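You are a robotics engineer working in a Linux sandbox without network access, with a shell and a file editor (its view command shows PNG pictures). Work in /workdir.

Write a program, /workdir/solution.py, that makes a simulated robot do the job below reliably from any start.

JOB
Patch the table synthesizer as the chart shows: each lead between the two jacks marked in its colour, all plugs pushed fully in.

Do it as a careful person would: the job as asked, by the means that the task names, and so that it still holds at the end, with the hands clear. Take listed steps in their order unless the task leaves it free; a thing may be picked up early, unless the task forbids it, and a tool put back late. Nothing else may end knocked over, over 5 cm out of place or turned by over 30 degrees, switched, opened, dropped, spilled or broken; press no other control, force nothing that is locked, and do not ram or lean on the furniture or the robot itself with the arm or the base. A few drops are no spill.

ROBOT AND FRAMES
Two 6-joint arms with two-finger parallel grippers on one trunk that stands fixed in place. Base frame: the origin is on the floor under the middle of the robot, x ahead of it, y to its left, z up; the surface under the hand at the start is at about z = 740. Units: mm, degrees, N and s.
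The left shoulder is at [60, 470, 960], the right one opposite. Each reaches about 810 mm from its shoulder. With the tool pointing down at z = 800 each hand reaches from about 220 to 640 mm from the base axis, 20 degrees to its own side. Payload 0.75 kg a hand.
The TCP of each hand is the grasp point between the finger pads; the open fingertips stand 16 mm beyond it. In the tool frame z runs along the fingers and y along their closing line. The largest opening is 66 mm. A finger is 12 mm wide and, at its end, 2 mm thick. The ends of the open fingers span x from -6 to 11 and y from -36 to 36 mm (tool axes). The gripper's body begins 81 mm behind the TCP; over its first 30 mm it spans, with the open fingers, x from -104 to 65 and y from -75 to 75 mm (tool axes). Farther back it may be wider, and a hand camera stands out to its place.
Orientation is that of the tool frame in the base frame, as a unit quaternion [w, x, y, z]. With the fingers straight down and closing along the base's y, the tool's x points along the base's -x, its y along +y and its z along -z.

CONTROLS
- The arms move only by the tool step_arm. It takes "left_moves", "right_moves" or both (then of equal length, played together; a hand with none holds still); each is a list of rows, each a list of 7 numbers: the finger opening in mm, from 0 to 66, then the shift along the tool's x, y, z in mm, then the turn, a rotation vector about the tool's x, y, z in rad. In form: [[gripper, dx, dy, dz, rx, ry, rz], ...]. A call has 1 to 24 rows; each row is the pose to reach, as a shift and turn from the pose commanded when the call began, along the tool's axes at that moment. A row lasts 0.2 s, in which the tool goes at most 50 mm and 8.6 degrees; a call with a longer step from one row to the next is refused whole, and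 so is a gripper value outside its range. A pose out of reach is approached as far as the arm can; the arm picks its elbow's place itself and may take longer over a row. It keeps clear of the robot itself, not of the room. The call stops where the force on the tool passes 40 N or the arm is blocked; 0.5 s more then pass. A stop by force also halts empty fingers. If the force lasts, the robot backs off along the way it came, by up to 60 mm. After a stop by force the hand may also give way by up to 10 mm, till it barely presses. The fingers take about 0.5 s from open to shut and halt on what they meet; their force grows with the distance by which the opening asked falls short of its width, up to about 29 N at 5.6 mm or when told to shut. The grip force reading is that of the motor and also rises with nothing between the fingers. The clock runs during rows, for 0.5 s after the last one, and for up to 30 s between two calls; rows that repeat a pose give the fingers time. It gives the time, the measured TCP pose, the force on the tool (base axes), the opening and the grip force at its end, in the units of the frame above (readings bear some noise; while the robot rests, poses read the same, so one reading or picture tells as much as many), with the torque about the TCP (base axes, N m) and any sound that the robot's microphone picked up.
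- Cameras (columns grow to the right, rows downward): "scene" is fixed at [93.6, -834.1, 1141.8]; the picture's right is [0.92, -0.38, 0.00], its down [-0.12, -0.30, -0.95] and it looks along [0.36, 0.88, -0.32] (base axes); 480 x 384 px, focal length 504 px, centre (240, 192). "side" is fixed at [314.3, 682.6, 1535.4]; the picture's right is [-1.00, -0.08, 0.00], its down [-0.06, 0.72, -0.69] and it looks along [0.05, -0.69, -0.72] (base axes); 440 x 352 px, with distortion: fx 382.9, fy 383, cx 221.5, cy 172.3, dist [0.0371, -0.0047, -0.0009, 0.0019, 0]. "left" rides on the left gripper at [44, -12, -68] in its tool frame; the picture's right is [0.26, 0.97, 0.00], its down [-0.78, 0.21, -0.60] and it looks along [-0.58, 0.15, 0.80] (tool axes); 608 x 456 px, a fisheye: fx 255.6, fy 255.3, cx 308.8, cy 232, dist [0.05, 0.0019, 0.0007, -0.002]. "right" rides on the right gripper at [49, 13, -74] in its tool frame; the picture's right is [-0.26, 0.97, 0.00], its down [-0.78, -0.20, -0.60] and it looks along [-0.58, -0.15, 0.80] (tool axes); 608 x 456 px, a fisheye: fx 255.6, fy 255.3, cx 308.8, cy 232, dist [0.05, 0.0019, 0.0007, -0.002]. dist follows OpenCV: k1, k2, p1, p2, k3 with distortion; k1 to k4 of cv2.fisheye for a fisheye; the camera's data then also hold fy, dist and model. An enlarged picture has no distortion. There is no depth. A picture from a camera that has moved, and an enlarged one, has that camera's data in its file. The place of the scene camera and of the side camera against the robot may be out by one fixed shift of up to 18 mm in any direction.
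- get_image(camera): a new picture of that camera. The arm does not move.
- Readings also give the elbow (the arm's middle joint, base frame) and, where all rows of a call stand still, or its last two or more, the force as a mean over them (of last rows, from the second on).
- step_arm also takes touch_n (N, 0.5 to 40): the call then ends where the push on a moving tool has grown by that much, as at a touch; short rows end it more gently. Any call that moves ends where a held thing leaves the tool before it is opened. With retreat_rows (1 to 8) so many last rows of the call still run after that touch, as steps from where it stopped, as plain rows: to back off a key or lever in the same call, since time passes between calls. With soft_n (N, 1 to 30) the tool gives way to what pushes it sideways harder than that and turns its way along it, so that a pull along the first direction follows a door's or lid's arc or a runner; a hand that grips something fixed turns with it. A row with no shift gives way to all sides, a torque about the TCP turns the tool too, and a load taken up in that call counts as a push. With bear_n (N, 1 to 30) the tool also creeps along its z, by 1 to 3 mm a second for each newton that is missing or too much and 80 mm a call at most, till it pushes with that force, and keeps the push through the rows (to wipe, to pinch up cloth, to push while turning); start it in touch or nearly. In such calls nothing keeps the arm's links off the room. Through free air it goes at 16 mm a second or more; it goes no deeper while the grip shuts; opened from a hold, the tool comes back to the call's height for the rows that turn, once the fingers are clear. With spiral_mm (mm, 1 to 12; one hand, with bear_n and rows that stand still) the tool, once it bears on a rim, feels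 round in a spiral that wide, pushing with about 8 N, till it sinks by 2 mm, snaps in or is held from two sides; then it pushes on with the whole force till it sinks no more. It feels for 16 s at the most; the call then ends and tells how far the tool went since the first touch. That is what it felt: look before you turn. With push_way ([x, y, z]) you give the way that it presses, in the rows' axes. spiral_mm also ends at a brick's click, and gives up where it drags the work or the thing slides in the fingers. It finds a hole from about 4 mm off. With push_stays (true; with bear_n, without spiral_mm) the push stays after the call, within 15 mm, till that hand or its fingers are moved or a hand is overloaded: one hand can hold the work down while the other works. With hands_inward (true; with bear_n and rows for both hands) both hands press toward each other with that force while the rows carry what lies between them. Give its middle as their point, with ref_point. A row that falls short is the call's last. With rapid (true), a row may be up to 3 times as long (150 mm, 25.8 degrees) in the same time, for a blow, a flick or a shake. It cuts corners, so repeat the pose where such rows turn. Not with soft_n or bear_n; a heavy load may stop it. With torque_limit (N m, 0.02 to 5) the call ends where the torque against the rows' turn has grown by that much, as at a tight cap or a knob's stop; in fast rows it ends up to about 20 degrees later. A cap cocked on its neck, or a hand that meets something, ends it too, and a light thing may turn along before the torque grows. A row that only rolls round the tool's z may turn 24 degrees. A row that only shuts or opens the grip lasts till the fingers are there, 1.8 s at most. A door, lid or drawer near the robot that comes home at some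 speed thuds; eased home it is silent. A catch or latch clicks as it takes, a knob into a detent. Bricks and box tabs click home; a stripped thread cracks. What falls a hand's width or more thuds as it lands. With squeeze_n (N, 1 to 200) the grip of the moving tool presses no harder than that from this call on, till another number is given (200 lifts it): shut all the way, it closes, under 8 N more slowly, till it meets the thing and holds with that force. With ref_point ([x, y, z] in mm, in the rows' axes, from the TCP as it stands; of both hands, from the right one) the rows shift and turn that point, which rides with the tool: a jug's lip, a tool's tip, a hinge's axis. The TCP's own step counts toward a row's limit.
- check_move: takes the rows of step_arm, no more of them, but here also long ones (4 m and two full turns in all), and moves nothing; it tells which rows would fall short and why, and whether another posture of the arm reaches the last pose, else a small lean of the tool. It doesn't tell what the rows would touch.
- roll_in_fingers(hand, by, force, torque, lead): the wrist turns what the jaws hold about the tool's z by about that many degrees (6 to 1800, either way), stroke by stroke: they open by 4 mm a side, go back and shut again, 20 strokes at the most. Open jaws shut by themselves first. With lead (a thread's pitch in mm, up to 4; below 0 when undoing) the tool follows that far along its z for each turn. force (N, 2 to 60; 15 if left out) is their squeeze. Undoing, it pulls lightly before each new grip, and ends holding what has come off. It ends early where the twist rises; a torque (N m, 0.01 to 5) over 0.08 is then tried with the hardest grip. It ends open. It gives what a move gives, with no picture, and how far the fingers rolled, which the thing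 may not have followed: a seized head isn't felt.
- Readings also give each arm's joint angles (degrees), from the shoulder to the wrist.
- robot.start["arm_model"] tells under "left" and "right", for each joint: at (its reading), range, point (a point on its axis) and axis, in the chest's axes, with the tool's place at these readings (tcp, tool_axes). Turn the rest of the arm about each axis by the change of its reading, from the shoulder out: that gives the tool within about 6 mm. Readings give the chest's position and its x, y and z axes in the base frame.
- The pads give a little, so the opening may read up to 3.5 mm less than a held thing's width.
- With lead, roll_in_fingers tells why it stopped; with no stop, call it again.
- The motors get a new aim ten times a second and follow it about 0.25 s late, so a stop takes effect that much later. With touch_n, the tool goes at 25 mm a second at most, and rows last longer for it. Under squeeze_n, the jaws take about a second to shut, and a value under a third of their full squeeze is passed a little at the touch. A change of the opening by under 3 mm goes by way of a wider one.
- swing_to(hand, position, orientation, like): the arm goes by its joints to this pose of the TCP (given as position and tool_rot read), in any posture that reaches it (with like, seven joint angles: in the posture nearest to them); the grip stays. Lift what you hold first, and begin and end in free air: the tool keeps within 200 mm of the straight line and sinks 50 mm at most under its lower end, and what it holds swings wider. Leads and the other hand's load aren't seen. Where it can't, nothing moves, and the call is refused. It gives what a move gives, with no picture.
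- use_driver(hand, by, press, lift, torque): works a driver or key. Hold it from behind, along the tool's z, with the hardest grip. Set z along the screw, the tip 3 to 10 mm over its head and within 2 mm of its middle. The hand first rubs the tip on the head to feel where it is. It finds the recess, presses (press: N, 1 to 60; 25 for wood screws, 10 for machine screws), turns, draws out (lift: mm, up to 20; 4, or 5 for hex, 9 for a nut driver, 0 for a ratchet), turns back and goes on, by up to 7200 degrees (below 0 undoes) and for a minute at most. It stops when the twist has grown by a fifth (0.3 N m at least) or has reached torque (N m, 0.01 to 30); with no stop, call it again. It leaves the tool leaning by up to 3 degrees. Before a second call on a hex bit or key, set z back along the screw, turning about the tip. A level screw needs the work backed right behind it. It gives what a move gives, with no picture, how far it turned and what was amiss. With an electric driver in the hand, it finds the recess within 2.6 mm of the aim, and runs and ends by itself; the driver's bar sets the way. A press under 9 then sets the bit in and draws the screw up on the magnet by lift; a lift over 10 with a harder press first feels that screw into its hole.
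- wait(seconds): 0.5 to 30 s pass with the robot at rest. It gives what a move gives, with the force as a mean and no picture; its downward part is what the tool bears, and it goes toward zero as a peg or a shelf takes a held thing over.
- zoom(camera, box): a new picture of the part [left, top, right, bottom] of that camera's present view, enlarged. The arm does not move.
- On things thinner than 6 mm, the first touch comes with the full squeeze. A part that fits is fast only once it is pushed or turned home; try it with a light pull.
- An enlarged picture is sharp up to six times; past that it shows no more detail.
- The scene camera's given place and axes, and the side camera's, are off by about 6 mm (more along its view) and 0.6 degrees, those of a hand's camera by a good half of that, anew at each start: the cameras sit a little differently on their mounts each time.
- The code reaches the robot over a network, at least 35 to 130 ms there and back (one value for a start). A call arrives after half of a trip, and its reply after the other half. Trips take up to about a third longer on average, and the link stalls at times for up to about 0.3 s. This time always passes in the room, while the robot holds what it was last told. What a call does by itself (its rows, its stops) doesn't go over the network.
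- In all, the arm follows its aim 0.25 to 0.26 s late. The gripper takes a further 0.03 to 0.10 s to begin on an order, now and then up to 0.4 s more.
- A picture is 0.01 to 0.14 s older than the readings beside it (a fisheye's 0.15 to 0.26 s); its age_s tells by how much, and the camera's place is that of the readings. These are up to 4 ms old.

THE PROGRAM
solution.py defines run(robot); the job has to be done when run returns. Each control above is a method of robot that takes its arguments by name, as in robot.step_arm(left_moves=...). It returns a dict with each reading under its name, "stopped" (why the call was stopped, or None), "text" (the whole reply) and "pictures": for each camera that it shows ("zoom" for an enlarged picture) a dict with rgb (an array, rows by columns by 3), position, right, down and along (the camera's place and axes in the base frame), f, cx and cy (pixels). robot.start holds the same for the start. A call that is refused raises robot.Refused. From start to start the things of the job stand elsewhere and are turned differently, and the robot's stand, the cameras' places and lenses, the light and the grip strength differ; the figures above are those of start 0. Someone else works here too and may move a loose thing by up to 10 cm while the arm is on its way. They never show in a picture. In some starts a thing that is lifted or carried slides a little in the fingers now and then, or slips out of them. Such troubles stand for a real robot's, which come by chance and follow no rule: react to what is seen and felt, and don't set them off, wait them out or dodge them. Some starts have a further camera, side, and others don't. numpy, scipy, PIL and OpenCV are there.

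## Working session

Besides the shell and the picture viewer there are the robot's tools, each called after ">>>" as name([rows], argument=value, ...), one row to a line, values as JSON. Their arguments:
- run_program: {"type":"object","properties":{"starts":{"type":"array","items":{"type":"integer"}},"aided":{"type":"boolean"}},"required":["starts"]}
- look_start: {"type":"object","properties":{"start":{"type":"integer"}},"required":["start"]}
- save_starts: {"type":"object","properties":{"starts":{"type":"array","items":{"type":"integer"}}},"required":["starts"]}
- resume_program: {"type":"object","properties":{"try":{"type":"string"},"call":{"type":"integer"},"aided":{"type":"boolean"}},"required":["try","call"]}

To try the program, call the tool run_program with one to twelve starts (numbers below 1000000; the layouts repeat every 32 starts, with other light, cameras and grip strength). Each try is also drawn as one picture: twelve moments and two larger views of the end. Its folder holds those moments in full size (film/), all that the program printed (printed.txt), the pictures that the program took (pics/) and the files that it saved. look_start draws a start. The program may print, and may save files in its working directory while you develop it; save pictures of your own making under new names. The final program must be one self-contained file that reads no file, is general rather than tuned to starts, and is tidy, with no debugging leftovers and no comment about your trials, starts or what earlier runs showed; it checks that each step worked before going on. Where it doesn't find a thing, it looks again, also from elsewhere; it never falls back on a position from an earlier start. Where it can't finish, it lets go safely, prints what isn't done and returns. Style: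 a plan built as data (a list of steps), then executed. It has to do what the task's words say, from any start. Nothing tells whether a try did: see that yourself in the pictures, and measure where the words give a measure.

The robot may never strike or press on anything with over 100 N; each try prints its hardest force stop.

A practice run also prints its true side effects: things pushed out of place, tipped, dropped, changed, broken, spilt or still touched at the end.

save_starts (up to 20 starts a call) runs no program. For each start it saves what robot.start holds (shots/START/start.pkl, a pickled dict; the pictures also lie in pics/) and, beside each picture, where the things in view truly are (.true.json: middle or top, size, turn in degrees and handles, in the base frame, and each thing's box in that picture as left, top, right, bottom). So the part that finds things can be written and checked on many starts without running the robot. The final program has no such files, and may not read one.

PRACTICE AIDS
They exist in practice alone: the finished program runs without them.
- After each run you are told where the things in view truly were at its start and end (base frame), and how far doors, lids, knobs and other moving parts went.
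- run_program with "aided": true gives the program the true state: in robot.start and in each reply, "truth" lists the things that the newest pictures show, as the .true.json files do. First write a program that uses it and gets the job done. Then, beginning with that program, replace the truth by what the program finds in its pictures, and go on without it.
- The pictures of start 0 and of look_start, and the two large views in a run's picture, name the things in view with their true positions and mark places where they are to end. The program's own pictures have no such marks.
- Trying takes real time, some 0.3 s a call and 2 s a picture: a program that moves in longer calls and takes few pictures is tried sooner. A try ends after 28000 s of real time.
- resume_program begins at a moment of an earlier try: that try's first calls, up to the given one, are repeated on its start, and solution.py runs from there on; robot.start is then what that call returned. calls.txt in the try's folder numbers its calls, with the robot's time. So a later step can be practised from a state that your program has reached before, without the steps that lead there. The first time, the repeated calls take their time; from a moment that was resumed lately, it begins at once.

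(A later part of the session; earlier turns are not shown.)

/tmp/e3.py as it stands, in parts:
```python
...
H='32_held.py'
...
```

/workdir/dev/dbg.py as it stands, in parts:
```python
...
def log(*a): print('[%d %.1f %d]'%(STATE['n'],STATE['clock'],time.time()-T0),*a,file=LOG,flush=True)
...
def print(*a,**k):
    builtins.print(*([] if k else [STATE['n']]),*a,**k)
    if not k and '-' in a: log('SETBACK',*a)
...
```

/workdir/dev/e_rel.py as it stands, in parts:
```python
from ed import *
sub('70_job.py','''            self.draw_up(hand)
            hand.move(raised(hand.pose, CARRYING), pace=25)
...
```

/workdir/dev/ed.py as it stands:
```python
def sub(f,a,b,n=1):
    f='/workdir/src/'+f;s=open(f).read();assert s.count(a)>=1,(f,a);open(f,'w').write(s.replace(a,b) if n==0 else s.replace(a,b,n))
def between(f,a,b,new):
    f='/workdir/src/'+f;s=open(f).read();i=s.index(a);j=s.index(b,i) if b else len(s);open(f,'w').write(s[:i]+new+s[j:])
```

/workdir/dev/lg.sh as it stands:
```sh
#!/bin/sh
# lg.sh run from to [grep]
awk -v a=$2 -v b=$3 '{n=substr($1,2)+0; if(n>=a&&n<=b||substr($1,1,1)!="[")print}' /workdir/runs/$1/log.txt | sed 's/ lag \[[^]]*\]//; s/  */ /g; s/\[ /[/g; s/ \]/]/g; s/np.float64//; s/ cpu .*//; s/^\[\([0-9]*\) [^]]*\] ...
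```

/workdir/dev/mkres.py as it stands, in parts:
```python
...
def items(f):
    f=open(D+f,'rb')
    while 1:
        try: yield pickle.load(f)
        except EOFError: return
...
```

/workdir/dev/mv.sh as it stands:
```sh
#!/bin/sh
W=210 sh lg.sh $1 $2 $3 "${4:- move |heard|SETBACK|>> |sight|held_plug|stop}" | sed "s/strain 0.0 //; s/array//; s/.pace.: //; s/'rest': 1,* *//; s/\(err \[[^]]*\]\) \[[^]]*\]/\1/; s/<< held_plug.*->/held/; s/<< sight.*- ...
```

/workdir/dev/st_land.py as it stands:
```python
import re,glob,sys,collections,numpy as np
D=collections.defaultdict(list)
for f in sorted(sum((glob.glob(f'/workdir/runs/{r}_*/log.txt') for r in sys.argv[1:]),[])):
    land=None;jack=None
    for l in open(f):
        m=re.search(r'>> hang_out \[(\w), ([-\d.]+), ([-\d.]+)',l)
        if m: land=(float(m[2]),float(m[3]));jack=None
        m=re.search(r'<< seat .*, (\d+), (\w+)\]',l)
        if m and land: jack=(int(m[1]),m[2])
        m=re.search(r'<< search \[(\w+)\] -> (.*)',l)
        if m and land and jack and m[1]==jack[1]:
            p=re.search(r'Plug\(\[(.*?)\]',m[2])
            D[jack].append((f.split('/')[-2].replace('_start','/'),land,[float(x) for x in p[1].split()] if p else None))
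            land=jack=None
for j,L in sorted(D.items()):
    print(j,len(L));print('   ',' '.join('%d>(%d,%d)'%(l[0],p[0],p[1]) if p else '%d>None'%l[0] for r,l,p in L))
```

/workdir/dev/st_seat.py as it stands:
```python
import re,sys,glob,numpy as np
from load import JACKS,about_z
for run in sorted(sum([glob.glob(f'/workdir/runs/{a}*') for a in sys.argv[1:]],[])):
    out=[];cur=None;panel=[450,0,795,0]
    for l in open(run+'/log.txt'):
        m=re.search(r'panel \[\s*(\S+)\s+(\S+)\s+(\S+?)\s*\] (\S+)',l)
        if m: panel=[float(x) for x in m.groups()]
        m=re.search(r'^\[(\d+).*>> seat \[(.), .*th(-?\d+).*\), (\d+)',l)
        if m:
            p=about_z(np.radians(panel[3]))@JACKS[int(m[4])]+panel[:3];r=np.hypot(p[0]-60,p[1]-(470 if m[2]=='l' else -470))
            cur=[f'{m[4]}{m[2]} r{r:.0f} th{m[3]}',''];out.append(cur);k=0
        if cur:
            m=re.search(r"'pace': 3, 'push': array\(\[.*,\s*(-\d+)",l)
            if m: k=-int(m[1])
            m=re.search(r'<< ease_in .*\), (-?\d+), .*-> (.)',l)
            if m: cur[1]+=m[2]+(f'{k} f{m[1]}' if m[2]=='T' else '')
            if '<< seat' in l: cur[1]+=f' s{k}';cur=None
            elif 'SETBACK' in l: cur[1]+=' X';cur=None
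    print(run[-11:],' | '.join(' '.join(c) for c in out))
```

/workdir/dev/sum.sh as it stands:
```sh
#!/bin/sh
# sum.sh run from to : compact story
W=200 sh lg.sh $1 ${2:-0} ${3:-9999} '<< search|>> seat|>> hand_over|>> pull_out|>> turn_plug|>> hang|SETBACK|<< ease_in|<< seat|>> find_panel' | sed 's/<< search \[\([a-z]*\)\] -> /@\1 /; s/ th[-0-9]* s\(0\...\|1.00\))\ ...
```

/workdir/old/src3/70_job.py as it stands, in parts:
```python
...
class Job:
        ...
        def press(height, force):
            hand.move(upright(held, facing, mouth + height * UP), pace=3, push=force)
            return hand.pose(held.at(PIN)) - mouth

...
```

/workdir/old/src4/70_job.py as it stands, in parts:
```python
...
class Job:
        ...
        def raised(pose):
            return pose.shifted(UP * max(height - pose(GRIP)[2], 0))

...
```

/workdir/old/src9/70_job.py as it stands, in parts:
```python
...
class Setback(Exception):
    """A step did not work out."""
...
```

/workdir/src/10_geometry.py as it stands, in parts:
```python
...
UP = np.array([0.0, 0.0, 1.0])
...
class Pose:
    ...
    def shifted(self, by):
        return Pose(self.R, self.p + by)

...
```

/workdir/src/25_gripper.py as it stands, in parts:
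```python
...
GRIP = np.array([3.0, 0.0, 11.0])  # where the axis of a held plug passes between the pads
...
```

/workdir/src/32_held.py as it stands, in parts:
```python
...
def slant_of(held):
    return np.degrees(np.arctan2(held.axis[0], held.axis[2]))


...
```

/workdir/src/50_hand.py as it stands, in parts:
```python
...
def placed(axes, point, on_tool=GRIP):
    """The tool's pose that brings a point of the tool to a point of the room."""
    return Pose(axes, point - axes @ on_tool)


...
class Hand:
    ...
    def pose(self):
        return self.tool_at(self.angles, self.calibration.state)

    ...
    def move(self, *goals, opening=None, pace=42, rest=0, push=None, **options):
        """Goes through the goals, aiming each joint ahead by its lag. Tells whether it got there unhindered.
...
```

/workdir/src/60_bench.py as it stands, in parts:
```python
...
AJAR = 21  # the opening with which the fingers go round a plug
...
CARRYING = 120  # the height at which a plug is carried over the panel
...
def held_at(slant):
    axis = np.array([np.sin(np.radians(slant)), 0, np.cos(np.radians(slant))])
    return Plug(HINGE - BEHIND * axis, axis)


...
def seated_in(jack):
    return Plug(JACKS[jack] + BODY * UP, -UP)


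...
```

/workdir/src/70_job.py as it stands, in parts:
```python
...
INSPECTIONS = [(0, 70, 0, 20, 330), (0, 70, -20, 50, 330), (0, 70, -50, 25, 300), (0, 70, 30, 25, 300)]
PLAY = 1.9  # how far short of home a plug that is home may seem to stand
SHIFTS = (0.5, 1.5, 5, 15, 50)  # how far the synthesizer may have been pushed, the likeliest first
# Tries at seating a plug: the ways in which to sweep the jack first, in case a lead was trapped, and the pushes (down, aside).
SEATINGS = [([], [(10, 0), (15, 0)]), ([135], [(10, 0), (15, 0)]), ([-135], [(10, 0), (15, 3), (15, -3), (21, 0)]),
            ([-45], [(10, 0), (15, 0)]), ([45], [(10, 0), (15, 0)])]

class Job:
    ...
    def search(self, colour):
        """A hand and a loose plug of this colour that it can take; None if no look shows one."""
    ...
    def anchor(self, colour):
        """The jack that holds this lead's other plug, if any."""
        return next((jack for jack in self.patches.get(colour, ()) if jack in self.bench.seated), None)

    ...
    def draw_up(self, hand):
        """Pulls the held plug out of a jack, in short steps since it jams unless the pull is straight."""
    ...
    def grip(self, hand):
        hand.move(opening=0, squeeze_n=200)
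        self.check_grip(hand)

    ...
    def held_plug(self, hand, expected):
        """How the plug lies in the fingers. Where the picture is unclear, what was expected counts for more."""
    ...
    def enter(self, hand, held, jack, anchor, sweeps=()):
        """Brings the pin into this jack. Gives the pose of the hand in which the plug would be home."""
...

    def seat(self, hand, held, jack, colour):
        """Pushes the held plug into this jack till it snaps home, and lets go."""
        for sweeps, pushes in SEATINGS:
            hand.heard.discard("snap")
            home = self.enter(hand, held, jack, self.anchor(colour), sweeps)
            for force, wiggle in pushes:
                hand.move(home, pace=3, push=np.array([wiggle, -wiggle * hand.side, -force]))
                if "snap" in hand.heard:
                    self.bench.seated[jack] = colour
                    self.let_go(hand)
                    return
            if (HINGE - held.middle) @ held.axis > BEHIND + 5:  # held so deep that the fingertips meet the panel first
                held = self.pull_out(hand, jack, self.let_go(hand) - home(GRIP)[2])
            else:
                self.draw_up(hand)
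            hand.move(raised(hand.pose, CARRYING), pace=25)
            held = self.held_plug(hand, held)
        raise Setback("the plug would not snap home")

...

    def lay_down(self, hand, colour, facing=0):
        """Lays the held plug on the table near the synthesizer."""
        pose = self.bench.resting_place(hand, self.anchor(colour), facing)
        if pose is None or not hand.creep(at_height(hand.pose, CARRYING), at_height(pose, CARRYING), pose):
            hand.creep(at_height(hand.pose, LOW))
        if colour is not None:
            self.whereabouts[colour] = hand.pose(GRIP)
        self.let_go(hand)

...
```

View /workdir/view/a.png

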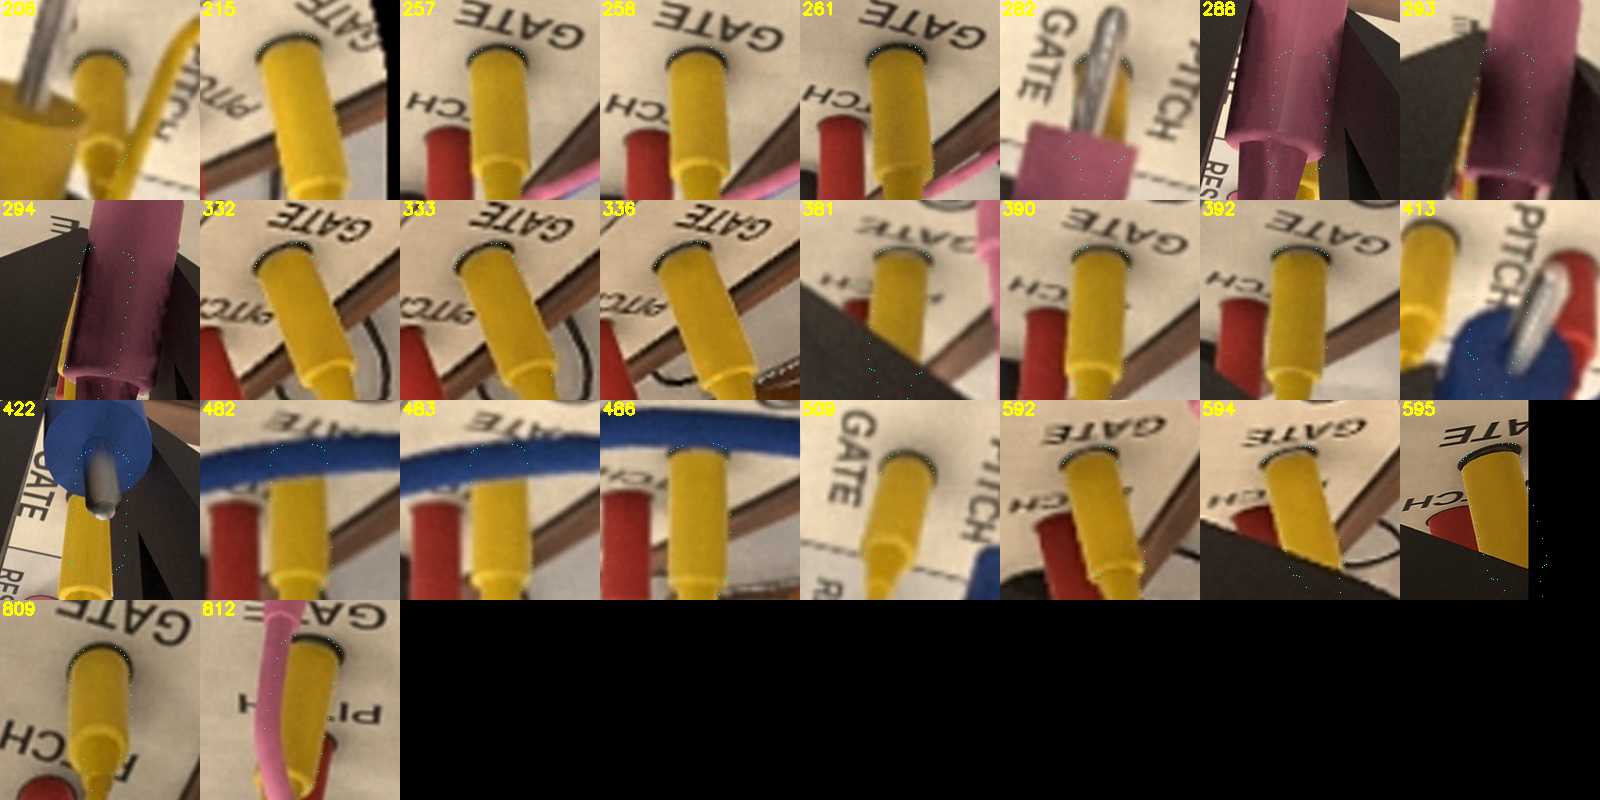

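```bash
cd /workdir/dev && cat > st_snap.py <<'E'
import re,sys,glob,numpy as np,collections
np.set_printoptions(precision=1,suppress=True,linewidth=200)
rows=[];Hs=[]
for f in sorted(sum((glob.glob('/workdir/runs/%s*/log.txt'%r) for r in sys.argv[1:]),[])):
    L=open(f).read().split('\n');S={};jack=None;H={}
    for i,l in enumerate(L):
        m=re.search(r'>> seat .*\), (\d+), ',l)
        if m: jack=int(m[1])
        if 'heard: snap' in l and jack is not None:
            m=re.search(r'^\[(\d+).* move \[(.*?)\] err \[(.*?)\]',L[i+1])
            if m: S[jack]=(int(m[1]),float(m[2].split()[2]),float(m[3].split()[2]))
        if '<< seat' in l: jack=None
        m=re.search(r'heights_of_plugs \[., \[(.*?)\]\] -> \[(.*?)\]',l)
        if m: H.update(zip(map(int,m[1].split(',')),map(float,m[2].split())))
    for j in S:
        if j in H: rows.append((f.split('/')[-2],j,*S[j],H[j]))
A=np.array([r[3:] for r in rows]);print(len(A));print(np.percentile(A,[0,1,5,25,50,75,95,99,100],axis=0))
print(sorted(collections.Counter(A[:,2].tolist()).items()))
for r in rows:
    if r[3]<9.6 or r[4]>1.3 or r[5]>.6: print(r)
E
python3 st_snap.py 029 030 031 034
```

```text
543
[[ 7.9 -1.3 -1.5]
 [ 9.1 -0.8 -1.5]
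 [10.3 -0.4 -1. ]
 [11.9  0.1 -0.2]
 [12.7  0.3  0. ]
 [13.5  0.6  0. ]
 [15.3  0.9  0.5]
 [17.9  1.6  1. ]
 [25.8  2.1  nan]]
[(-1.5, 9), (-1.25, 9), (-1.0, 10), (-0.75, 28), (-0.5, 27), (-0.25, 86), (0.0, 247), (0.25, 81), (0.5, 29), (0.75, 8), (1.0, 4), (1.25, 3), (1.75, 1), (inf, 1)]
('029_start294', 7, 649, 14.5, 0.4, 1.0)
('029_start301', 5, 244, 14.1, 1.9, 1.0)
('029_start301', 7, 537, 14.9, 0.1, 1.0)
('029_start317', 5, 227, 16.8, 1.0, 0.75)
('029_start317', 21, 659, 12.7, 1.5, 0.0)
('029_start343', 5, 914, 17.0, 1.7, 1.25)
('029_start343', 20, 696, 8.8, 0.9, -1.25)
('030_start344', 3, 242, 12.5, 0.8, 0.75)
('030_start347', 5, 517, 11.9, 0.4, 0.75)
('030_start348', 16, 403, 12.9, 1.0, 1.75)
('030_start358', 16, 429, 14.9, 1.0, 0.75)
('030_start358', 17, 507, 12.0, 1.1, 0.75)
('030_start362', 21, 927, 10.0, 0.1, inf)
('030_start369', 9, 364, 14.0, 1.4, 0.25)
('030_start369', 15, 875, 14.0, 0.8, 0.75)
('031_start361', 0, 114, 9.1, 0.3, 0.25)
('031_start361', 1, 190, 8.6, 2.0, 1.25)
('031_start362', 0, 237, 14.1, 0.0, 0.75)
('031_start362', 12, 346, 14.0, 2.1, 1.25)
('034_start379', 12, 197, 7.9, 0.2, 0.0)
('034_start379', 20, 614, 8.5, 0.2, -1.5)
('034_start384', 8, 75, 12.5, 0.6, 1.0)
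('034_start384', 12, 208, 8.7, 0.5, 0.25)
('034_start384', 19, 603, 9.1, 0.8, -0.5)
('034_start393', 7, 559, 9.4, 0.4, 0.5)
('034_start394', 6, 147, 14.5, 1.7, 0.5)
('034_start394', 0, 216, 13.2, 0.2, 0.75)
('034_start404', 19, 610, 15.7, 1.7, -0.5)
numpy/lib/_function_base_impl.py:4671: RuntimeWarning: invalid value encountered in subtract
  diff_b_a = subtract(b, a)
```

```bash
cd /workdir/dev && PYTHONPATH=. python3 - <<'E'
from ed import *
between('70_job.py','    def seat(','    def lay_down(','''    def press(self, hand, home, push):
        """Pushes the held plug toward home. Where the fingertips meet the panel first, it grips higher and pushes again."""
        hand.move(raised(home, 9), pace=3, push=push)
        if hand.pose(GRIP)[2] < 9.7:
            self.release(hand, 2)
            hand.move(raised(home, 15), pace=3)
            self.grip(hand)
            hand.move(raised(home, 12), pace=3, push=push)

    def seat(self, hand, held, jack, colour):
        """Pushes the held plug into this jack till it has snapped home, and lets go."""
        for sweeps, pushes in SEATINGS:
            hand.heard.discard("snap")
            home = self.enter(hand, held, jack, self.anchor(colour), sweeps)
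            for force, wiggle in pushes:
                self.press(hand, home, np.array([wiggle, -wiggle * hand.side, -force]))
            if "snap" in hand.heard:
                self.bench.seated[jack] = colour
                self.let_go(hand, 4)
                return
            self.draw_up(hand)
            hand.move(raised(hand.pose, CARRYING), pace=25)
            held = self.held_plug(hand, held)
        raise Setback("the plug would not snap home")

    def release(self, hand, force):
        """Eases the hand's push down to this force and opens it. Gives the height at which it opened."""
        hand.move(hand.pose, push=-force * UP)
        height = hand.pose(GRIP)[2]
        hand.move(opening=AJAR)
        return height

    def let_go(self, hand, force=0):
        height = self.release(hand, force)
        back = hand.pose.shifted(-90 * hand.pose.R[:, 2])
        hand.move(back, back.shifted(30 * UP), pace=25)
        return height

''')
sub('70_job.py','''SEATINGS = [([], [(10, 0), (15, 0)]), ([135], [(10, 0), (15, 0)]), ([-135], [(10, 0), (15, 3), (15, -3), (21, 0)]),
            ([-45], [(10, 0), (15, 0)]), ([45], [(10, 0), (15, 0)])]''','''STRAIGHT, ROCKING = [(10, 0), (16, 0)], [(10, 0), (15, 3), (15, -3), (21, 0)]
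SEATINGS = [([], STRAIGHT), ([135], STRAIGHT), ([-135], ROCKING), ([-45], STRAIGHT), ([45], ROCKING)]''')
sub('70_job.py','PLAY = 1.9','PLAY = 1.6')
E
python3 st_seat.py 034 | cut -c1-420; python3 st_land.py 034
```

```text
34_start379 8r r621 th43 T2 f12 s10 | 0r r710 th50 T2 f24 s10 | 1l r617 th41 T5 f-12 s10 | 12r r581 th42 T2 f12 s10 | 5l r650 th36 T2 f-18 s10 | 3l r565 th39 T2 f-12 s10 | 9r r601 th42 T2 f12 s10 | 6r r628 th41 T2 f12 s10 | 11l r641 th42 T2 f-18 s10 | 16r r543 th42 T5 f12 s10 | 17r r518 th41 T3 f12 s10 | 7r r611 th42 T2 f12 s10 | 20r r508 th36 T3 f0 s10 | 19r r474 th45 T3 f12 s10 | 21r r482 th41 T2 f6 s10 | 15r r518 
34_start382 8r r702 th41 T3 f18 s10 | 0l r581 th44 T2 f-6 s10 | 1l r555 th38 T5 f-6T2 f-6 s10 | 12l r690 th39 T2 f-18 s10 | 5l r591 th38 T2 f-12 s10 | 3l r506 th41 T3 f-6 s10 | 9r r679 th39 T2 f12 s10 | 6r r701 th47 T2 f24 s10 | 11l r585 th42 T2 f-18 s10 | 16r r627 th40 T2 f18 s15 | 17r r603 th41 T3 f12 s10 | 7r r683 th42 T2 f18 s10 | 20r r596 th41 T2 f12 s10 | 19r r556 th41 T3 f12 s10 | 21r r569 th42 T3 f6 s10 | 15r
34_start384 8r r643 th42 T2 f12 s10 | 0l r547 th40 T2 f-6 s10 | 1l r520 th40 T3 f-6 s10 | 12l r656 th38 T5 f-6 s10 | 5l r555 th40 T5 f-12 s10 | 3l r470 th40 T2 f-12 s10 | 9r r625 th39 T5 f12 s10 | 6r r656 th39 T2 f12 s10 | 11l r550 th42 T3 f-18 s10 | 16l r697 th42 T3 f-18 s10 | 17r r537 th39 T2 f12 s10 | 7r r641 th41 T3 f12 s10 | 20r r519 th41 T2 f6 s10 | 19r r497 th36 T3 f12 s10 | 21r r496 th40 T3 f6 s10 | 15r r543 
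34_start386 8r r665 th42 T2 f12 s10 | 0l r534 th38 T2 f-12 s10 | 1l r510 th41 T3 f-12 s10 | 12l r658 th39 T3 f-6 s10 | 5l r551 th37 T2 f-18 s10 | 3l r467 th43 T3 f-6 s10 | 9r r643 th40 T2 f12 s10 | 6r r665 th50 T2 f12 s10 | 11l r557 th41 T2 f-18 s10 | 16l r704 th39 T2 f-36 s10 | 17r r567 th43 T2 f6 s10 | 7r r645 th38 T2 f12 s10 | 20r r561 th38 T2 f6 s10 | 19r r519 th42 T2 f12 s10 | 21r r534 th42 T2 f6 s10 | 15r r558 
34_start389 8r r587 th40 T2 f12 s10 | 0r r680 th49 T3 f18 s10 | 1l r494 th39 T2 f-12 s10 | 12l r644 th42 T2 f-6 s10 | 5l r537 th40 T2 f-18 s10 | 3l r453 th42 T2 f-12 s10 | 9r r568 th39 T2 f12 s10 | 6r r599 th39 T2 f12 s10 | 11l r545 th40 T2 f-18 s10 | 16l r692 th44 T2 f-24 s10 | 17r r480 th37 T2 f12 s10 | 7r r585 th41 T2 f12 s10 | 20r r464 th40 T2 f6 s10 | 19r r440 th42 T2 f12 s10 | 21r r440 th39 T3 f6 s10 | 15r r487
34_start390 8r r705 th40 T2 f18 s10 | 0l r577 th46 FT5 f-6FT7 f-6T3 f-6 X | 0l r578 th41 T2 f-6 s10 | 1l r553 th38 T2 f-6 s10 | 12l r693 th39 T2 f-18 s10 | 5l r590 th38 T2 f-12 s10 | 3l r505 th47 T2 f-6 s15 | 9r r682 th39 T2 f12 s10 | 6r r700 th39 T2 f24 s10 | 11l r588 th41 T2 f-18 s10 | 16r r634 th41 T2 f12 s10 | 17r r609 th40 T5 f12 s10 | 7r r681 th38 T2 f12 s10 | 20r r604 th39 T2 f6 s10 | 19r r559 th40 T2 f12 s10 
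34_start393 0l r519 th42 T2 f-6 s10 | 8l r592 th43 T2 f-12 s10 | 1l r494 th40 T2 f-6 s10 | 12l r633 th40 T2 f-6 s10 | 5l r531 th40 T5 f-12 s10 | 3l r446 th44 T2 f-6 s10 | 9r r704 th41 T3 f24 s10 | 6l r508 th42 T3 f-6 s10 | 11l r528 th40 T2 f-18 s10 | 16l r676 th39 T2 f-12 s10 | 17r r626 th39 T5 f12 s10 | 7r r708 th39 T3 f60T2 f60T2 f60 s21 | 20r r616 th41 T2 f6 s10 | 19r r579 th46 T2 f12 s10 | 21r r591 th49 T2 f6 s10
34_start394 5l r496 th39 T3 f0 s10 | 3l r413 th43 T2 f12 s10 | 6l r470 th42 T2 f0 s10 | 9l r529 th42 T2 f0 s10 | 0l r498 th41 T2 f-54 s10 | 8l r555 th42 T2 f0 s10 | 1l r469 th38 T3 f6 s10 | 12l r589 th44 T3 f-6 s10 | 11l r480 th39 T5 f-6 s10 | 16l r627 th44 T3 f6 s10 | 17r r654 th38 T2 f12 s10 | 7l r445 th40 T2 f0 s10 | 20r r634 th39 T2 f12 s10 | 19r r615 th41 T2 f12 s10 | 21r r611 th40 T2 f12 s10 | 15r r662 th38 T2 
34_start395 8r r704 th41 T5 f18 s10 | 0l r574 th42 T2 f-12 s10 | 1l r550 th42 T3 f-12 s10 | 12l r699 th39 FT2 f-30 s10 | 5l r593 th39 T2 f-18 s10 | 3l r509 th37 T2 f-12 s10 | 9r r679 th40 T2 f12 s10 | 6r r692 th41 T3 f12 s10 | 11l r599 th39 T2 f-18 s10 | 16r r643 th42 T2 f6 s10 | 17r r615 th39 T2 f6 s15 | 7r r670 th42 T2 f12 s10 | 20r r618 th42 T2 f0 s10 | 19r r561 th41 T3 f6 s10 | 21r r588 th42 T2 f0 s10 | 15r r594 
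34_start397 8r r705 th42 T2 f30 s10 | 0l r512 th41 T3 f6 s10 | 1l r484 th43 T2 f6 s10 | 12l r617 th40 T3 f-6 s10 | 5l r518 th40 T2 f-6 s10 | 3l r433 th42 T2 f0 s10 | 9r r686 th40 T7 f18 s10 | 6r r715 th41 T2 f48 s10 | 11l r511 th42 T2 f-12 s10 | 16l r658 th41 T2 f0 s10 | 17r r599 th41 T2 f12 s10 | 7r r700 th41 T2 f36 s10 | 20r r582 th40 T2 f12 s10 | 19r r558 th41 T2 f12 s10 | 21r r559 th40 T2 f12 s10 | 15r r604 th42 
34_start401 0l r463 th41 T2 f0 s10 | 8l r531 th44 T2 f-12 s10 | 1l r435 th38 T2 f-6 s10 | 12l r572 th36 T2 f-6 s10 | 5l r470 th37 T2 f-6 s10 | 3l r385 th47 T2 f6 s10 | 6l r447 th47 T2 f0 s10 | 9l r509 th38 T2 f0 s10 | 11l r467 th38 T2 f-18 s10 | 16l r615 th46 T2 f6 s10 | 17r r639 th37 T2 f12 s10 | 7l r425 th39 T2 f-12 s10 | 20r r625 th40 T2 f12 s10 | 19r r596 th42 T5 f12 s10 | 21r r601 th39 T2 f12 s10 | 15r r640 th40
34_start404 8r r605 th43 T3 f12 s10 | 0r r687 th37 T2 f18 s10 | 1l r588 th42 T2 f-12 s10 | 12r r568 th43 T2 f12 s10 | 5l r628 th37 T2 f-18 s10 | 3l r544 th38 T2 f-18 s10 | 9r r582 th40 T3 f12 s10 | 6r r603 th48 T2 f12 s10 | 11l r633 th43 T2 f-18 s10 | 16r r534 th41 T2 f6 s10 | 17r r508 th48 T2 f-6 s10 | 7r r584 th40 T2 f12 s10 | 20r r504 th37 T3 f0 s10 | 19r r458 th42 T3 f6 s10 | 21r r477 th40 T3 f0 s10 | 15r r498 th
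```

```bash
cd /workdir/dev && cat st_land.py | head -30; sh mv.sh 034_start390 118 198 | cut -c1-100 | grep -v "squeeze"; sh sum.sh 034_start390 0 300
```

```text
import re,glob,sys,collections,numpy as np
D=collections.defaultdict(list)
for f in sorted(sum((glob.glob(f'/workdir/runs/{r}_*/log.txt') for r in sys.argv[1:]),[])):
    land=None;jack=None
    for l in open(f):
        m=re.search(r'>> hang_out \[(\w), ([-\d.]+), ([-\d.]+)',l)
        if m: land=(float(m[2]),float(m[3]));jack=None
        m=re.search(r'<< seat .*, (\d+), (\w+)\]',l)
        if m and land: jack=(int(m[1]),m[2])
        m=re.search(r'<< search \[(\w+)\] -> (.*)',l)
        if m and land and jack and m[1]==jack[1]:
            p=re.search(r'Plug\(\[(.*?)\]',m[2])
            D[jack].append((f.split('/')[-2].replace('_start','/'),land,[float(x) for x in p[1].split()] if p else None))
            land=jack=None
for j,L in sorted(D.items()):
    print(j,len(L));print('   ',' '.join('%d>(%d,%d)'%(l[0],p[0],p[1]) if p else '%d>None'%l[0] for r,l,p in L))
118 l move [-9.3 80 29] err [2.5 -2.1 7.3] F [-0.5, 2.5, -2.5] gap 10 21 {3, push: ([0., 0., 6.]), s
119 l move [-12 83 54] err [-0.1 0.1 -1.2] F [0.5, 0.1, -2.7] gap 10 20 {15}
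120 held Plug([1.7 0.6 8.1] [0.72 -0.01 0.7] th46 s0.50)
120 >> seat [l, Plug([1.7 0.6 8.1] [0.72 -0.01 0.7] th46 s0.50), 0, red]
121 l move [32 142 56] err [0.8 0.8 0.6] F [0.0, -1.4, 0.5] gap 10 21 {32}
123 l move [48 141 30] err [-0.2 1.8 -1.8] F [-4.8, 3.3, 2.5] gap 10 20 {15, }
125 held Plug([1.7 0.7 8.4] [0.69 -0.01 0.72] th44 s0.44)
126 l move [48 139 26] err [-0.4 -0.3 -0.9] F [-3.7, 4.4, 1.5] gap 10 21 {3}
127 l move [49 139 22] err [0.5 0. -0.5] F [-1.8, 1.8, 3.8] gap 10 20 {3, push: ([-0., -0., -2.])}
128 l move [49 139 22] err [0.7 -0.1 0.8] F [2.9, -0.9, 2.1] gap 10 20 {3, push: ([-0.99, -0.29, -2.
129 l move [49 139 22] err [0.7 0. 0.9] F [3.8, -2.3, 3.1] gap 10 20 {3, push: ([-0.97, -0.14, -3.75
130 l move [49 139 22] err [0.7 0.1 0.9] F [2.3, -0.4, 4.4] gap 10 21 {3, push: ([-1.09, -0.1 , -5.1
131 l move [49 139 21] err [0.5 0.1 0.5] F [1.8, 0.7, 7.5] gap 10 21 {3, push: ([-1.25, -0.15, -7.05
132 l move [49 138 37] err [0.4 -0.5 0.6] F [0.8, -1.1, -2.4] gap 10 20 {15, push: ([0., 0., 0.])}
133 l move [48 139 31] err [0.1 0.7 -0.3] F [-3.8, 3.0, 0.8] gap 10 21 {15, }
135 held Plug([1.7 0.7 8.4] [0.68 -0.01 0.74] th43 s0.45)
136 l move [48 139 26] err [-0.8 -0.2 -0.7] F [-3.7, 4.5, 0.9] gap 10 20 {3}
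137 l move [47 139 23] err [-1. 0.2 -0.1] F [-4.3, 2.9, 5.4] gap 10 19 {3, push: ([-0., -0., -2.])}
138 l move [49 139 22] err [0.8 -0.1 0.4] F [-3.1, 2.5, 3.8] gap 10 21 {3, push: ([1.69, -0.59, -2.7
139 l move [49 139 22] err [1.1 0.2 0.7] F [4.6, -3.9, 1.2] gap 10 21 {3, push: ([-1.09, -0.09, -3.7
140 l move [49 139 21] err [1.1 0.2 0.5] F [9.2, -4.1, 3.2] gap 10 20 {3, push: ([-1.84, -0.36, -5.1
141 l move [49 139 13] err [0.9 0. 3.2] F [-3.7, 3.0, 14] gap 10 20 {3, push: ([0, 0, -10])}
142 l move [49 139 12] err [1. 0.3 2.5] F [2.0, -0.3, 15] gap 10 21 {3, push: ([0, 0, -15])}
143 l move [49 139 13] err [-0.3 0. -4.9] F [6.8, -4.2, -10] gap 10 20 {3, push: ([0., 0., 2.]), squ
144 l move [49 139 14] err [-0.2 -0.2 -4.9] F [4.8, -2.6, -9.1] gap 10 20 {3, push: ([0., 0., 6.]), 
145 l move [54 135 35] err [4. -4. 14] F [0.0, 0.7, -2.6] gap 10 21 {3, push: ([2.46, -0.43, 10]), s
146 l move [50 139 53] err [0.9 -0.1 0.5] F [0.2, 0.1, -2.5] gap 10 21 {15}
147 l move [50 138 118] err [-0.2 -0.6 -1.3] F [-0.1, 0.2, -2.8] gap 10 21 {25}
148 held Plug([1.4 0.7 8.4] [0.7 -0.01 0.71] th45 s0.51)
149 l move [30 140 56] err [-0.3 -1.1 0.] F [-0.1, -1.7, 0.1] gap 10 20 {32}
151 l move [54 127 26] err [-0.7 1.1 -2.6] F [-2.2, 0.3, 1.5] gap 10 21 {12}
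152 l move [31 149 23] err [0.3 -0.6 -0.3] F [3.8, -4.1, -2.3] gap 10 21 {4, push: ([-0. , -0. , -1.
153 l move [31 150 55] err [0.2 -0.2 -0.1] F [-1.0, 1.2, -1.7] gap 10 21 {12}
154 l move [48 140 32] err [-0.2 1. 0.9] F [-4.7, 3.3, 1.8] gap 10 21 {15, }
156 held Plug([1.4 0.8 8.8] [0.68 -0.01 0.73] th43 s0.44)
157 l move [48 139 26] err [-0.2 0.1 -0.6] F [-4.3, 3.4, 0.8] gap 10 21 {3}
158 l move [48 139 23] err [0.1 0.5 -0.3] F [-2.6, 3.9, 3.0] gap 10 20 {3, push: ([-0., -0., -2.])}
159 l move [48 139 22] err [0.5 0.4 0.7] F [0.9, 0.2, 3.3] gap 10 20 {3, push: ([-0.08, -1. , -2.74]
160 l move [48 139 22] err [0.5 0.4 0.9] F [3.3, -2.2, 3.8] gap 10 21 {3, push: ([-0.84, -0.71, -3.7
161 l move [48 139 22] err [0.5 0.5 0.9] F [2.0, -2.5, 3.6] gap 10 21 {3, push: ([-0.84, -0.71, -5.1
162 l move [49 139 22] err [0.9 0.1 0.4] F [2.6, 0.0, 6.4] gap 10 20 {3, push: ([-0.96, -0.69, -7.05
163 l move [49 138 38] err [0.5 -1.1 1.4] F [-1.4, 1.0, -3.4] gap 10 21 {15, push: ([0., 0., 0.])}
164 l move [48 139 31] err [0.3 -0.3 -0.5] F [-4.6, 3.4, 1.7] gap 10 20 {15, }
166 held Plug([1.4 0.8 8.9] [0.68 -0. 0.74] th43 s0.44)
167 l move [49 138 28] err [0.9 -0.8 1.2] F [0.7, -2.5, 1.6] gap 10 20 {3}
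168 l move [48 139 22] err [0.2 0.5 -0.5] F [0.7, -1.9, 3.3] gap 10 21 {3, push: ([-0., -0., -2.])}
169 l move [48 139 22] err [0.4 0.2 0.8] F [1.0, -1.1, 4.1] gap 10 20 {3, push: ([-0.33, -0.92, -2.7
170 l move [48 139 22] err [0.5 0.3 1.] F [2.2, -1.8, 4.1] gap 10 20 {3, push: ([-0.6 , -0.55, -3.75
171 l move [48 139 22] err [0.4 0.2 0.7] F [-0.1, 1.5, 6.9] gap 10 21 {3, push: ([-0.85, -0.42, -5.1
172 l move [49 139 21] err [0.9 -0.1 0.2] F [3.4, -0.6, 10] gap 10 21 {3, push: ([-0.71, -0.4 , -7.0
173 l move [49 139 13] err [1.5 0.2 2.8] F [-0.4, -0.4, 13] gap 10 21 {3, push: ([0, 0, -10])}
174 l move [49 139 12] err [1.3 0.2 2.3] F [2.4, 0.6, 14] gap 10 21 {3, push: ([0, 0, -15])}
175 l move [49 139 14] err [-0. 0.4 -4.7] F [6.8, -3.6, -10] gap 10 21 {3, push: ([0., 0., 2.]), squ
176 l move [49 139 16] err [-0.1 0.2 -3.3] F [4.3, -2.2, -8.6] gap 10 21 {3, push: ([0., 0., 6.]), s
177 l move [51 137 31] err [1.5 -1.8 9.] F [0.9, -0.8, -3.0] gap 10 21 {3, push: ([0., 0., 6.]), squ
178 l move [48 139 53] err [-1.1 -0.2 0.4] F [0.2, 1.5, -3.1] gap 10 21 {15}
179 l move [46 139 121] err [-1.8 0.6 1.3] F [-1.4, 0.1, -2.4] gap 10 21 {25}
180 held Plug([0.4 1.4 10] [0.69 -0.03 0.72] th44 s0.54)
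181 l move [28 142 60] err [-0.2 2.1 2.9] F [1.4, -1.4, 1.7] gap 10 21 {32}
183 l move [59 144 31] err [0.6 -1.2 1.2] F [0.9, -1.7, 0.8] gap 10 20 {12}
184 l move [36 122 23] err [1.5 1.1 -1.9] F [-3.6, 4.1, 2.4] gap 10 21 {4, push: ([-0. , -0. , -1.5]
185 l move [37 120 57] err [2.2 -0.8 0.7] F [-0.9, 0.7, -2.8] gap 10 20 {12}
186 l move [44 138 31] err [-1.2 -0.5 -1.6] F [-2.7, 1.8, 1.4] gap 10 21 {15, }
188 held Plug([0.5 1.4 10] [0.66 -0.02 0.75] th41 s0.46)
189 l move [45 138 26] err [-0.8 -0.4 -1.4] F [-3.8, 4.2, 1.1] gap 10 21 {3}
190 l move [45 138 23] err [-0.5 -0. -1.1] F [-3.7, 3.8, 3.6] gap 10 21 {3, push: ([-0., -0., -2.])}
191 l move [46 139 22] err [0.5 0.2 0.6] F [-2.7, -0.1, 4.8] gap 10 21 {3, push: ([0.93, 0.21, -2.74
192 l move [46 138 22] err [0.6 0.1 0.8] F [-3.2, 3.2, 6.6] gap 10 21 {3, push: ([-0.88, -0.13, -3.7
193 l move [48 138 21] err [2.7 -0.5 10] F [-2.0, 0.8, 18] gap 10 21 {3, push: ([0, 0, -10])}
194 l move [49 138 20] err [3.2 -0.5 9.6] F [1.2, 1.5, 19] gap 10 21 {3, push: ([3, -3, -15])}
195 l move [46 139 14] err [0.4 0.4 3.1] F [0.3, -0.9, 18] gap 11 23 {3, push: ([-3, 3, -15])}
196 l move [44 139 7.9] err [-1.4 1. -3.3] F [-2.8, 2.6, 19] gap 8.6 20 {3, push: ([0, 0, -21])}
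197 l move [45 139 16] err [0.9 -0.8 2.4] F [0.8, 0.2, -3.1] gap 8.6 21 {3, push: ([0., 0., 2.]), sq
197 SETBACK patch red - the fingers stand 8.6 mm apart, which is not a plug
198 >> recover [red]
0 FINDPANEL 19 FINDPANEL
44 @red [r, [-4.9 -244 -48] [-0.16 0.98 -0.07] 0.84 turn hang 67 seat8r th40 T OK
82 @red [r, [33 -196 -19] [-0.26 -0.62 -0.74] 0.84 turn 98 RELAY T 110 pull6l 120 seat0l th46 F T F T T 197 SETBACK patch red - the fingers stand 8.6 mm apart, which is not a plug
210 @red [l, [60 127 10] [-0.91 0.21 -0.36] 0.93 turn 225 seat0l th41 T OK
243 @yellow [l, [-21 249 -48] [0.34 -0.94 -0.09] 0.71 turn hang 266 seat1l th38 T OK
282 @yellow [l, [33 235 -43] [-0.65 0.65 -0.39] 0.86 turn 297 seat12l th39 
```

```bash
cd /workdir/dev && PYTHONPATH=. python3 - <<'E'
from ed import *
between('70_job.py','    def press(','            if "snap" in hand.heard:\n                self.bench','''    def press(self, hand, home, pushes):
        """Pushes the held plug toward home. Gives how far short of it the hand stays."""
        for force, wiggle in pushes:
            hand.move(home, pace=3, push=np.array([wiggle, -wiggle * hand.side, -force]))
        return max(hand.pose(GRIP)[2] - home(GRIP)[2], 0)

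    def seat(self, hand, held, jack, colour):
        """Pushes the held plug into this jack till it has snapped home, if need be with a new grip, and lets go."""
        for sweeps, pushes in SEATINGS:
            hand.heard.discard("snap")
            home = self.enter(hand, held, jack, self.anchor(colour), sweeps)
            proud = self.press(hand, home, pushes)
            grounded = hand.pose(GRIP)[2] < 9.7  # the fingertips may have met the panel first
            if proud < 7 and (grounded or "snap" not in hand.heard):
                held = held_at(slant_of(held))
                home = placed(home.R, seated_in(jack).middle, held.middle)
                self.release(hand, 2)
                hand.move(home.shifted((proud + 1) * UP), pace=3)
                self.grip(hand)
                self.press(hand, home, pushes)
''')
E
sed -i 's/hang_out \\\[(\\w), (\[-\\d.\]+), (\[-\\d.\]+)/hang_out \\[(\\w), \\[? *([-\\d.]+),? +([-\\d.]+)/' st_land.py; python3 st_land.py 034; sh mv.sh 034_start390 106 118 " move |bearings"| cut -c1-110
```

```text
(0, 'red') 3
    -25>(-5,202) 45>(76,216) 15>(48,210)
(1, 'yellow') 12
    -25>(0,250) -25>(30,237) 45>(84,211) -15>(26,246) -5>(38,220) -15>(33,235) -25>(-8,265) 45>(92,220) -15>(29,248) -25>(26,214) -25>(32,219) -15>(-26,226)
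(5, 'pink') 12
    -25>(22,223) -25>(23,219) 45>(46,212) -15>(10,206) -5>(3,207) -15>(19,212) -25>(6,208) 45>(79,214) -15>(-1,194) -25>(0,227) -25>(12,209) -15>(12,210)
(6, 'green') 2
    45>(52,223) -25>(-19,202)
(8, 'red') 9
    -15>(32,-191) 35>(63,-197) -5>(43,-191) -5>(63,-193) 15>(45,-197) -15>(33,-196) 45>(69,-191) -25>(30,-196) -15>(55,-193)
(9, 'green') 10
    -25>(15,-191) 35>(45,-191) -15>(43,-192) -15>(55,-192) -15>(26,-69) -25>(12,-190) -25>(38,-191) 45>(49,-191) -25>(3,-189) -25>(14,-191)
(11, 'blue') 12
    -25>(-17,210) -25>(-17,206) 45>(68,215) -25>(47,239) -25>(-27,218) -25>(44,241) -25>(41,235) 45>(14,213) -25>(33,234) -25>(-15,205) -25>(-25,208) -25>(38,242)
(17, 'purple') 12
    -25>(39,-225) 45>(63,-210) -15>(50,-213) -15>(32,-210) -15>(52,-232) -25>(23,-233) -25>(12,-208) 45>(52,-237) 45>(52,-250) -25>(54,-266) -25>(126,-207) -25>(18,-231)
(20, 'black') 12
    -25>(30,-225) 45>(56,-212) -5>(34,-214) -5>(10,-267) 15>(29,-258) -15>(-27,-268) 35>(75,-248) 45>(69,-223) 45>(72,-219) -25>(28,-227) 45>(74,-217) -15>(16,-248)
(21, 'orange') 12
    -15>(33,-250) -15>(58,-242) -15>(0,-230) -15>(31,-249) -15>(49,-216) -15>(-40,-273) -15>(54,-223) -15>(-50,-269) -15>(-57,-280) -15>(36,-253) -15>(45,-238) -15>(-44,-280)
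106 r move [-13 84 20] err [-0.7 -0.6 -4.6] F [1.4, 1.0, 2.3] gap 10 21 {3, push: ([-0., -0., -2.])}
107 r move [-12 85 17] err [-0. -0.1 2.2] F [-9.2, -11, 6.1] gap 10 21 {3, push: ([-0., -0., -1.])}
108 r move [-12 85 17] err [-0.2 0.1 0.1] F [-0.7, 0.6, 0.4] gap 10 21 {push: ([-0. , -0. , -1.5])}
109 r move [-13 85 17] err [0. 0. 0.] F [-1.2, -1.9, -0.4] gap 20 0.0 {opening: 21}
110 r move [-67 62 113] err [-2.5 -0.9 -3.2] F [-0.9, 0.0, -2.6] gap 20 0.0 {25}
111 r move [-195 -443 178] err [-1.2 1. -4.3] F [5.1, -0.4, -0.6] gap 20 0.1 {}
112 l move [-34 91 44] err [-0.6 3.6 -1.] F [-4.0, 3.6, 1.0] gap 21 0.1 {opening: 21}
113 l bearings True [-0.3 -0.9 0.1] [0.09 0.07 0.01] (0.5, 1.5) panel [501 6.8 795] 3.7
114 l move [-12 85 16] err [-0.5 1.8 -1.5] F [-2.6, 3.8, 0.8] gap 21 0.1 {8, push: ([0., 0., 0.])}
115 l move [-12 84 14] err [-0.1 1.6 -1.9] F [-3.6, 4.8, 0.6] gap 21 0.1 {8, push: ([0.45, -1.89, -1.])}
116 l move [-11 83 15] err [0. 0. 0.] F [-4.5, 3.4, 2.5] gap 10 21 {opening: 0, squeeze_n: 200}
117 l move [-11 83 16] err [-0. 0.3 -4.8] F [1.6, -3.4, -7.2] gap 10 21 {3, push: ([0., 0., 2.]), squeeze_n: 2
118 l move [-9.3 80 29] err [2.5 -2.1 7.3] F [-0.5, 2.5, -2.5] gap 10 21 {3, push: ([0., 0., 6.]), squeeze_n: 
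```

```bash
cd /workdir/dev && sh mv.sh 034_start379 240 254 | cut -c1-90; echo; sh mv.sh 034_start379 398 411 | cut -c1-90; echo; sh mv.sh 034_start397 176 188 | cut -c1-90; echo;  sh mv.sh 034_start389 604 620 | cut -c1-90
```

```text
240 l move [18 83 15] err [0. 0. 0.] F [1.9, -3.0, -0.7] gap 20 0.0 {opening: 21}
241 l move [-31 99 119] err [-0.2 -0.1 0.1] F [-0.7, 0.4, -2.2] gap 20 0.1 {25}
242 >> plug_in [pink]
242 >> search [pink]
243 l move [33 227 143] err [0.2 0.3 4.1] F [9.5, -4.9, 0.6] gap 66 0.1 {opening: 66}
245 >> pick [l, Plug([22 223 -43] [-0.72 0.55 -0.42] th-120 s0.91), pink]
246 l move [18 226 -14] err [0.9 -0.8 -1.7] F [1.1, -0.4, 1.5] gap 31 0.0 {opening: 32}
247 sight Plug([21 222 -44] [-0.74 0.58 -0.34] th-115 s0.91)
248 l move [22 225 -26] err [0.1 -0.8 0.2] F [-6.3, 3.6, 1.6] gap 21 0.2 {opening: 21, 12}
249 l move [26 221 -36] err [3.8 -0. 8.4] F [-4.0, 3.3, 7.1] gap 21 0.0 {8, push: ([0., 0.
250 l move [27 220 -36] err [4.2 -1.1 8.4] F [4.5, -0.3, 11] gap 21 0.2 {8, push: ([-2. , 
251 l move [27 220 -36] err [0. -0.2 -0.2] F [2.3, -1.4, 3.3] gap 21 0.1 {push: ([-0., -0.
252 sight Plug([22 222 -44] [-0.73 0.58 -0.35] th-115 s0.87)
253 l move [26 220 -36] err [0. 0. 0.] F [-0.4, 0.0, 0.7] gap 0.0 21 {opening: 0, squeeze_
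253 SETBACK patch pink - the fingers stand 0.0 mm apart, which is not a plug
254 >> recover [pink]

398 l move [-43 26 12] err [-0.2 -0.2 -0.2] F [-1.7, 2.4, -2.1] gap 10 28 {push: ([0., 0.,
399 l move [-43 26 12] err [0. 0. 0.] F [-1.1, 2.8, -0.1] gap 20 0.0 {opening: 21}
400 l move [-101 45 108] err [-0.9 -0.2 -0.8] F [0.6, 0.3, -2.9] gap 20 0.0 {25}
401 >> plug_in [blue]
401 >> search [blue]
402 l move [35 227 148] err [2.5 0.4 9.5] F [6.5, -3.1, 1.4] gap 66 0.1 {opening: 66}
404 >> pick [l, Plug([-17 210 -34] [-0.04 0.64 -0.77] th-177 s0.95), blue]
405 l move [-16 210 -5.] err [0.5 -0.6 -0.1] F [1.3, -0.1, 2.0] gap 31 0.0 {opening: 32}
406 sight Plug([-18 214 -35] [-0.11 0.66 -0.74] th-171 s0.97)
407 l move [-16 212 -19] err [0.1 -0.3 0.5] F [0.9, -1.7, 1.0] gap 21 0.1 {opening: 21, 12
408 l move [-18 210 -38] err [-0.1 -0.6 -0.5] F [1.6, -0.8, 1.8] gap 21 0.0 {8, push: ([0.
409 sight Plug([-30 243 -46] [-0.27 0.83 -0.48] th-150 s0.73)
410 l move [-20 210 -40] err [0. 0. 0.] F [1.8, -0.9, 2.1] gap 1.2 28 {opening: 0, squeeze
410 SETBACK patch blue - the fingers stand 1.2 mm apart, which is not a plug
411 >> recover [blue]

177 l move [36 229 139] err [1.3 -1.5 -1.3] F [1.2, -0.7, 2.1] gap 66 0.1 {opening: 66}
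179 >> pick [l, Plug([26 214 -44] [-0.79 0.48 -0.39] th-116 s0.90), yellow]
180 l move [24 222 -15] err [-0.2 -2.2 -1.] F [1.3, 0.2, 1.7] gap 32 0.2 {opening: 32}
181 sight Plug([26 214 -44] [-0.8 0.51 -0.33] th-112 s0.87)
182 l move [27 219 -28] err [-0.7 -0.7 -0.6] F [-3.7, 1.5, 0.5] gap 21 0.0 {opening: 21, 1
183 l move [34 214 -35] err [5.4 -1.4 10] F [-4.7, 3.3, 14] gap 20 0.2 {8, push: ([0., 0.,
184 l move [34 214 -36] err [5.2 -1.4 9.4] F [-0.1, 2.2, 23] gap 20 0.0 {8, push: ([-2. , 
185 l move [34 214 -35] err [-0.2 -0.3 0.5] F [-3.8, -0.3, 8.8] gap 20 0.1 {push: ([-0., -
186 sight Plug([26 214 -44] [-0.8 0.51 -0.31] th-111 s0.86)
187 l move [35 214 -35] err [0. 0. 0.] F [-1.2, 1.2, 0.4] gap 0.0 25 {opening: 0, squeeze_
187 SETBACK patch yellow - the fingers stand 0.0 mm apart, which is not a plug
188 >> recover [yellow]

604 r move [64 -193 102] err [0.7 -0.8 -0.3] F [0.7, -0.2, 2.6] gap 10 33 {32}
606 r move [64 -193 38] err [-0. -0.3 0.3] F [1.2, -0.1, 2.0] gap 10 33 {32}
607 r move [64 -192 14] err [0.6 -0.1 -0.9] F [0.9, 0.4, 1.3] gap 11 5.7 {squeeze_n: 4, }
608 r move [65 -186 -17] err [1.9 -2.4 1.6] F [-5.2, -7.7, 7.0] gap 11 3.7 {6, push: ([0.,
609 r move [63 -188 -14] err [-0.2 7.3 2.8] F [4.8, 6.4, -1.3] gap 10 33 {squeeze_n: 200, 
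610 r move [63 -202 51] err [-0.4 -2.1 -1.2] F [-0.5, -0.2, -2.4] gap 10 33 
611 held Plug([16 -0. 10] [1. 0.01 0.04] th87 s0.53)
611 >> turn_plug [r, 21]
612 r move [63 -194 102] err [-0.7 -1.8 -0.6] F [0.8, 0.1, 1.3] gap 10 33 {32}
614 r move [65 -194 38] err [1.6 -1.5 0.7] F [1.4, -0.2, 2.1] gap 10 32 {32}
615 r move [64 -193 14] err [0.7 -1. -0.6] F [1.5, 0.3, 0.7] gap 11 6.0 {squeeze_n: 4, }
616 r move [65 -187 -17] err [1.2 -2.5 2.] F [-6.7, -8.4, 7.1] gap 11 2.1 {6, push: ([0., 
617 r move [63 -188 -14] err [-0.2 7.1 2.9] F [5.9, 7.1, -1.0] gap 10 33 {squeeze_n: 200, 
618 r move [64 -201 49] err [0.7 -1.7 -3.1] F [-0.4, -0.5, -2.2] gap 10 32 
619 held Plug([17 -0. 9.8] [0.99 -0.01 0.12] th83 s0.46)
619 SETBACK patch orange - the plug lies askew in the fingers
620 >> recover [orange]
```

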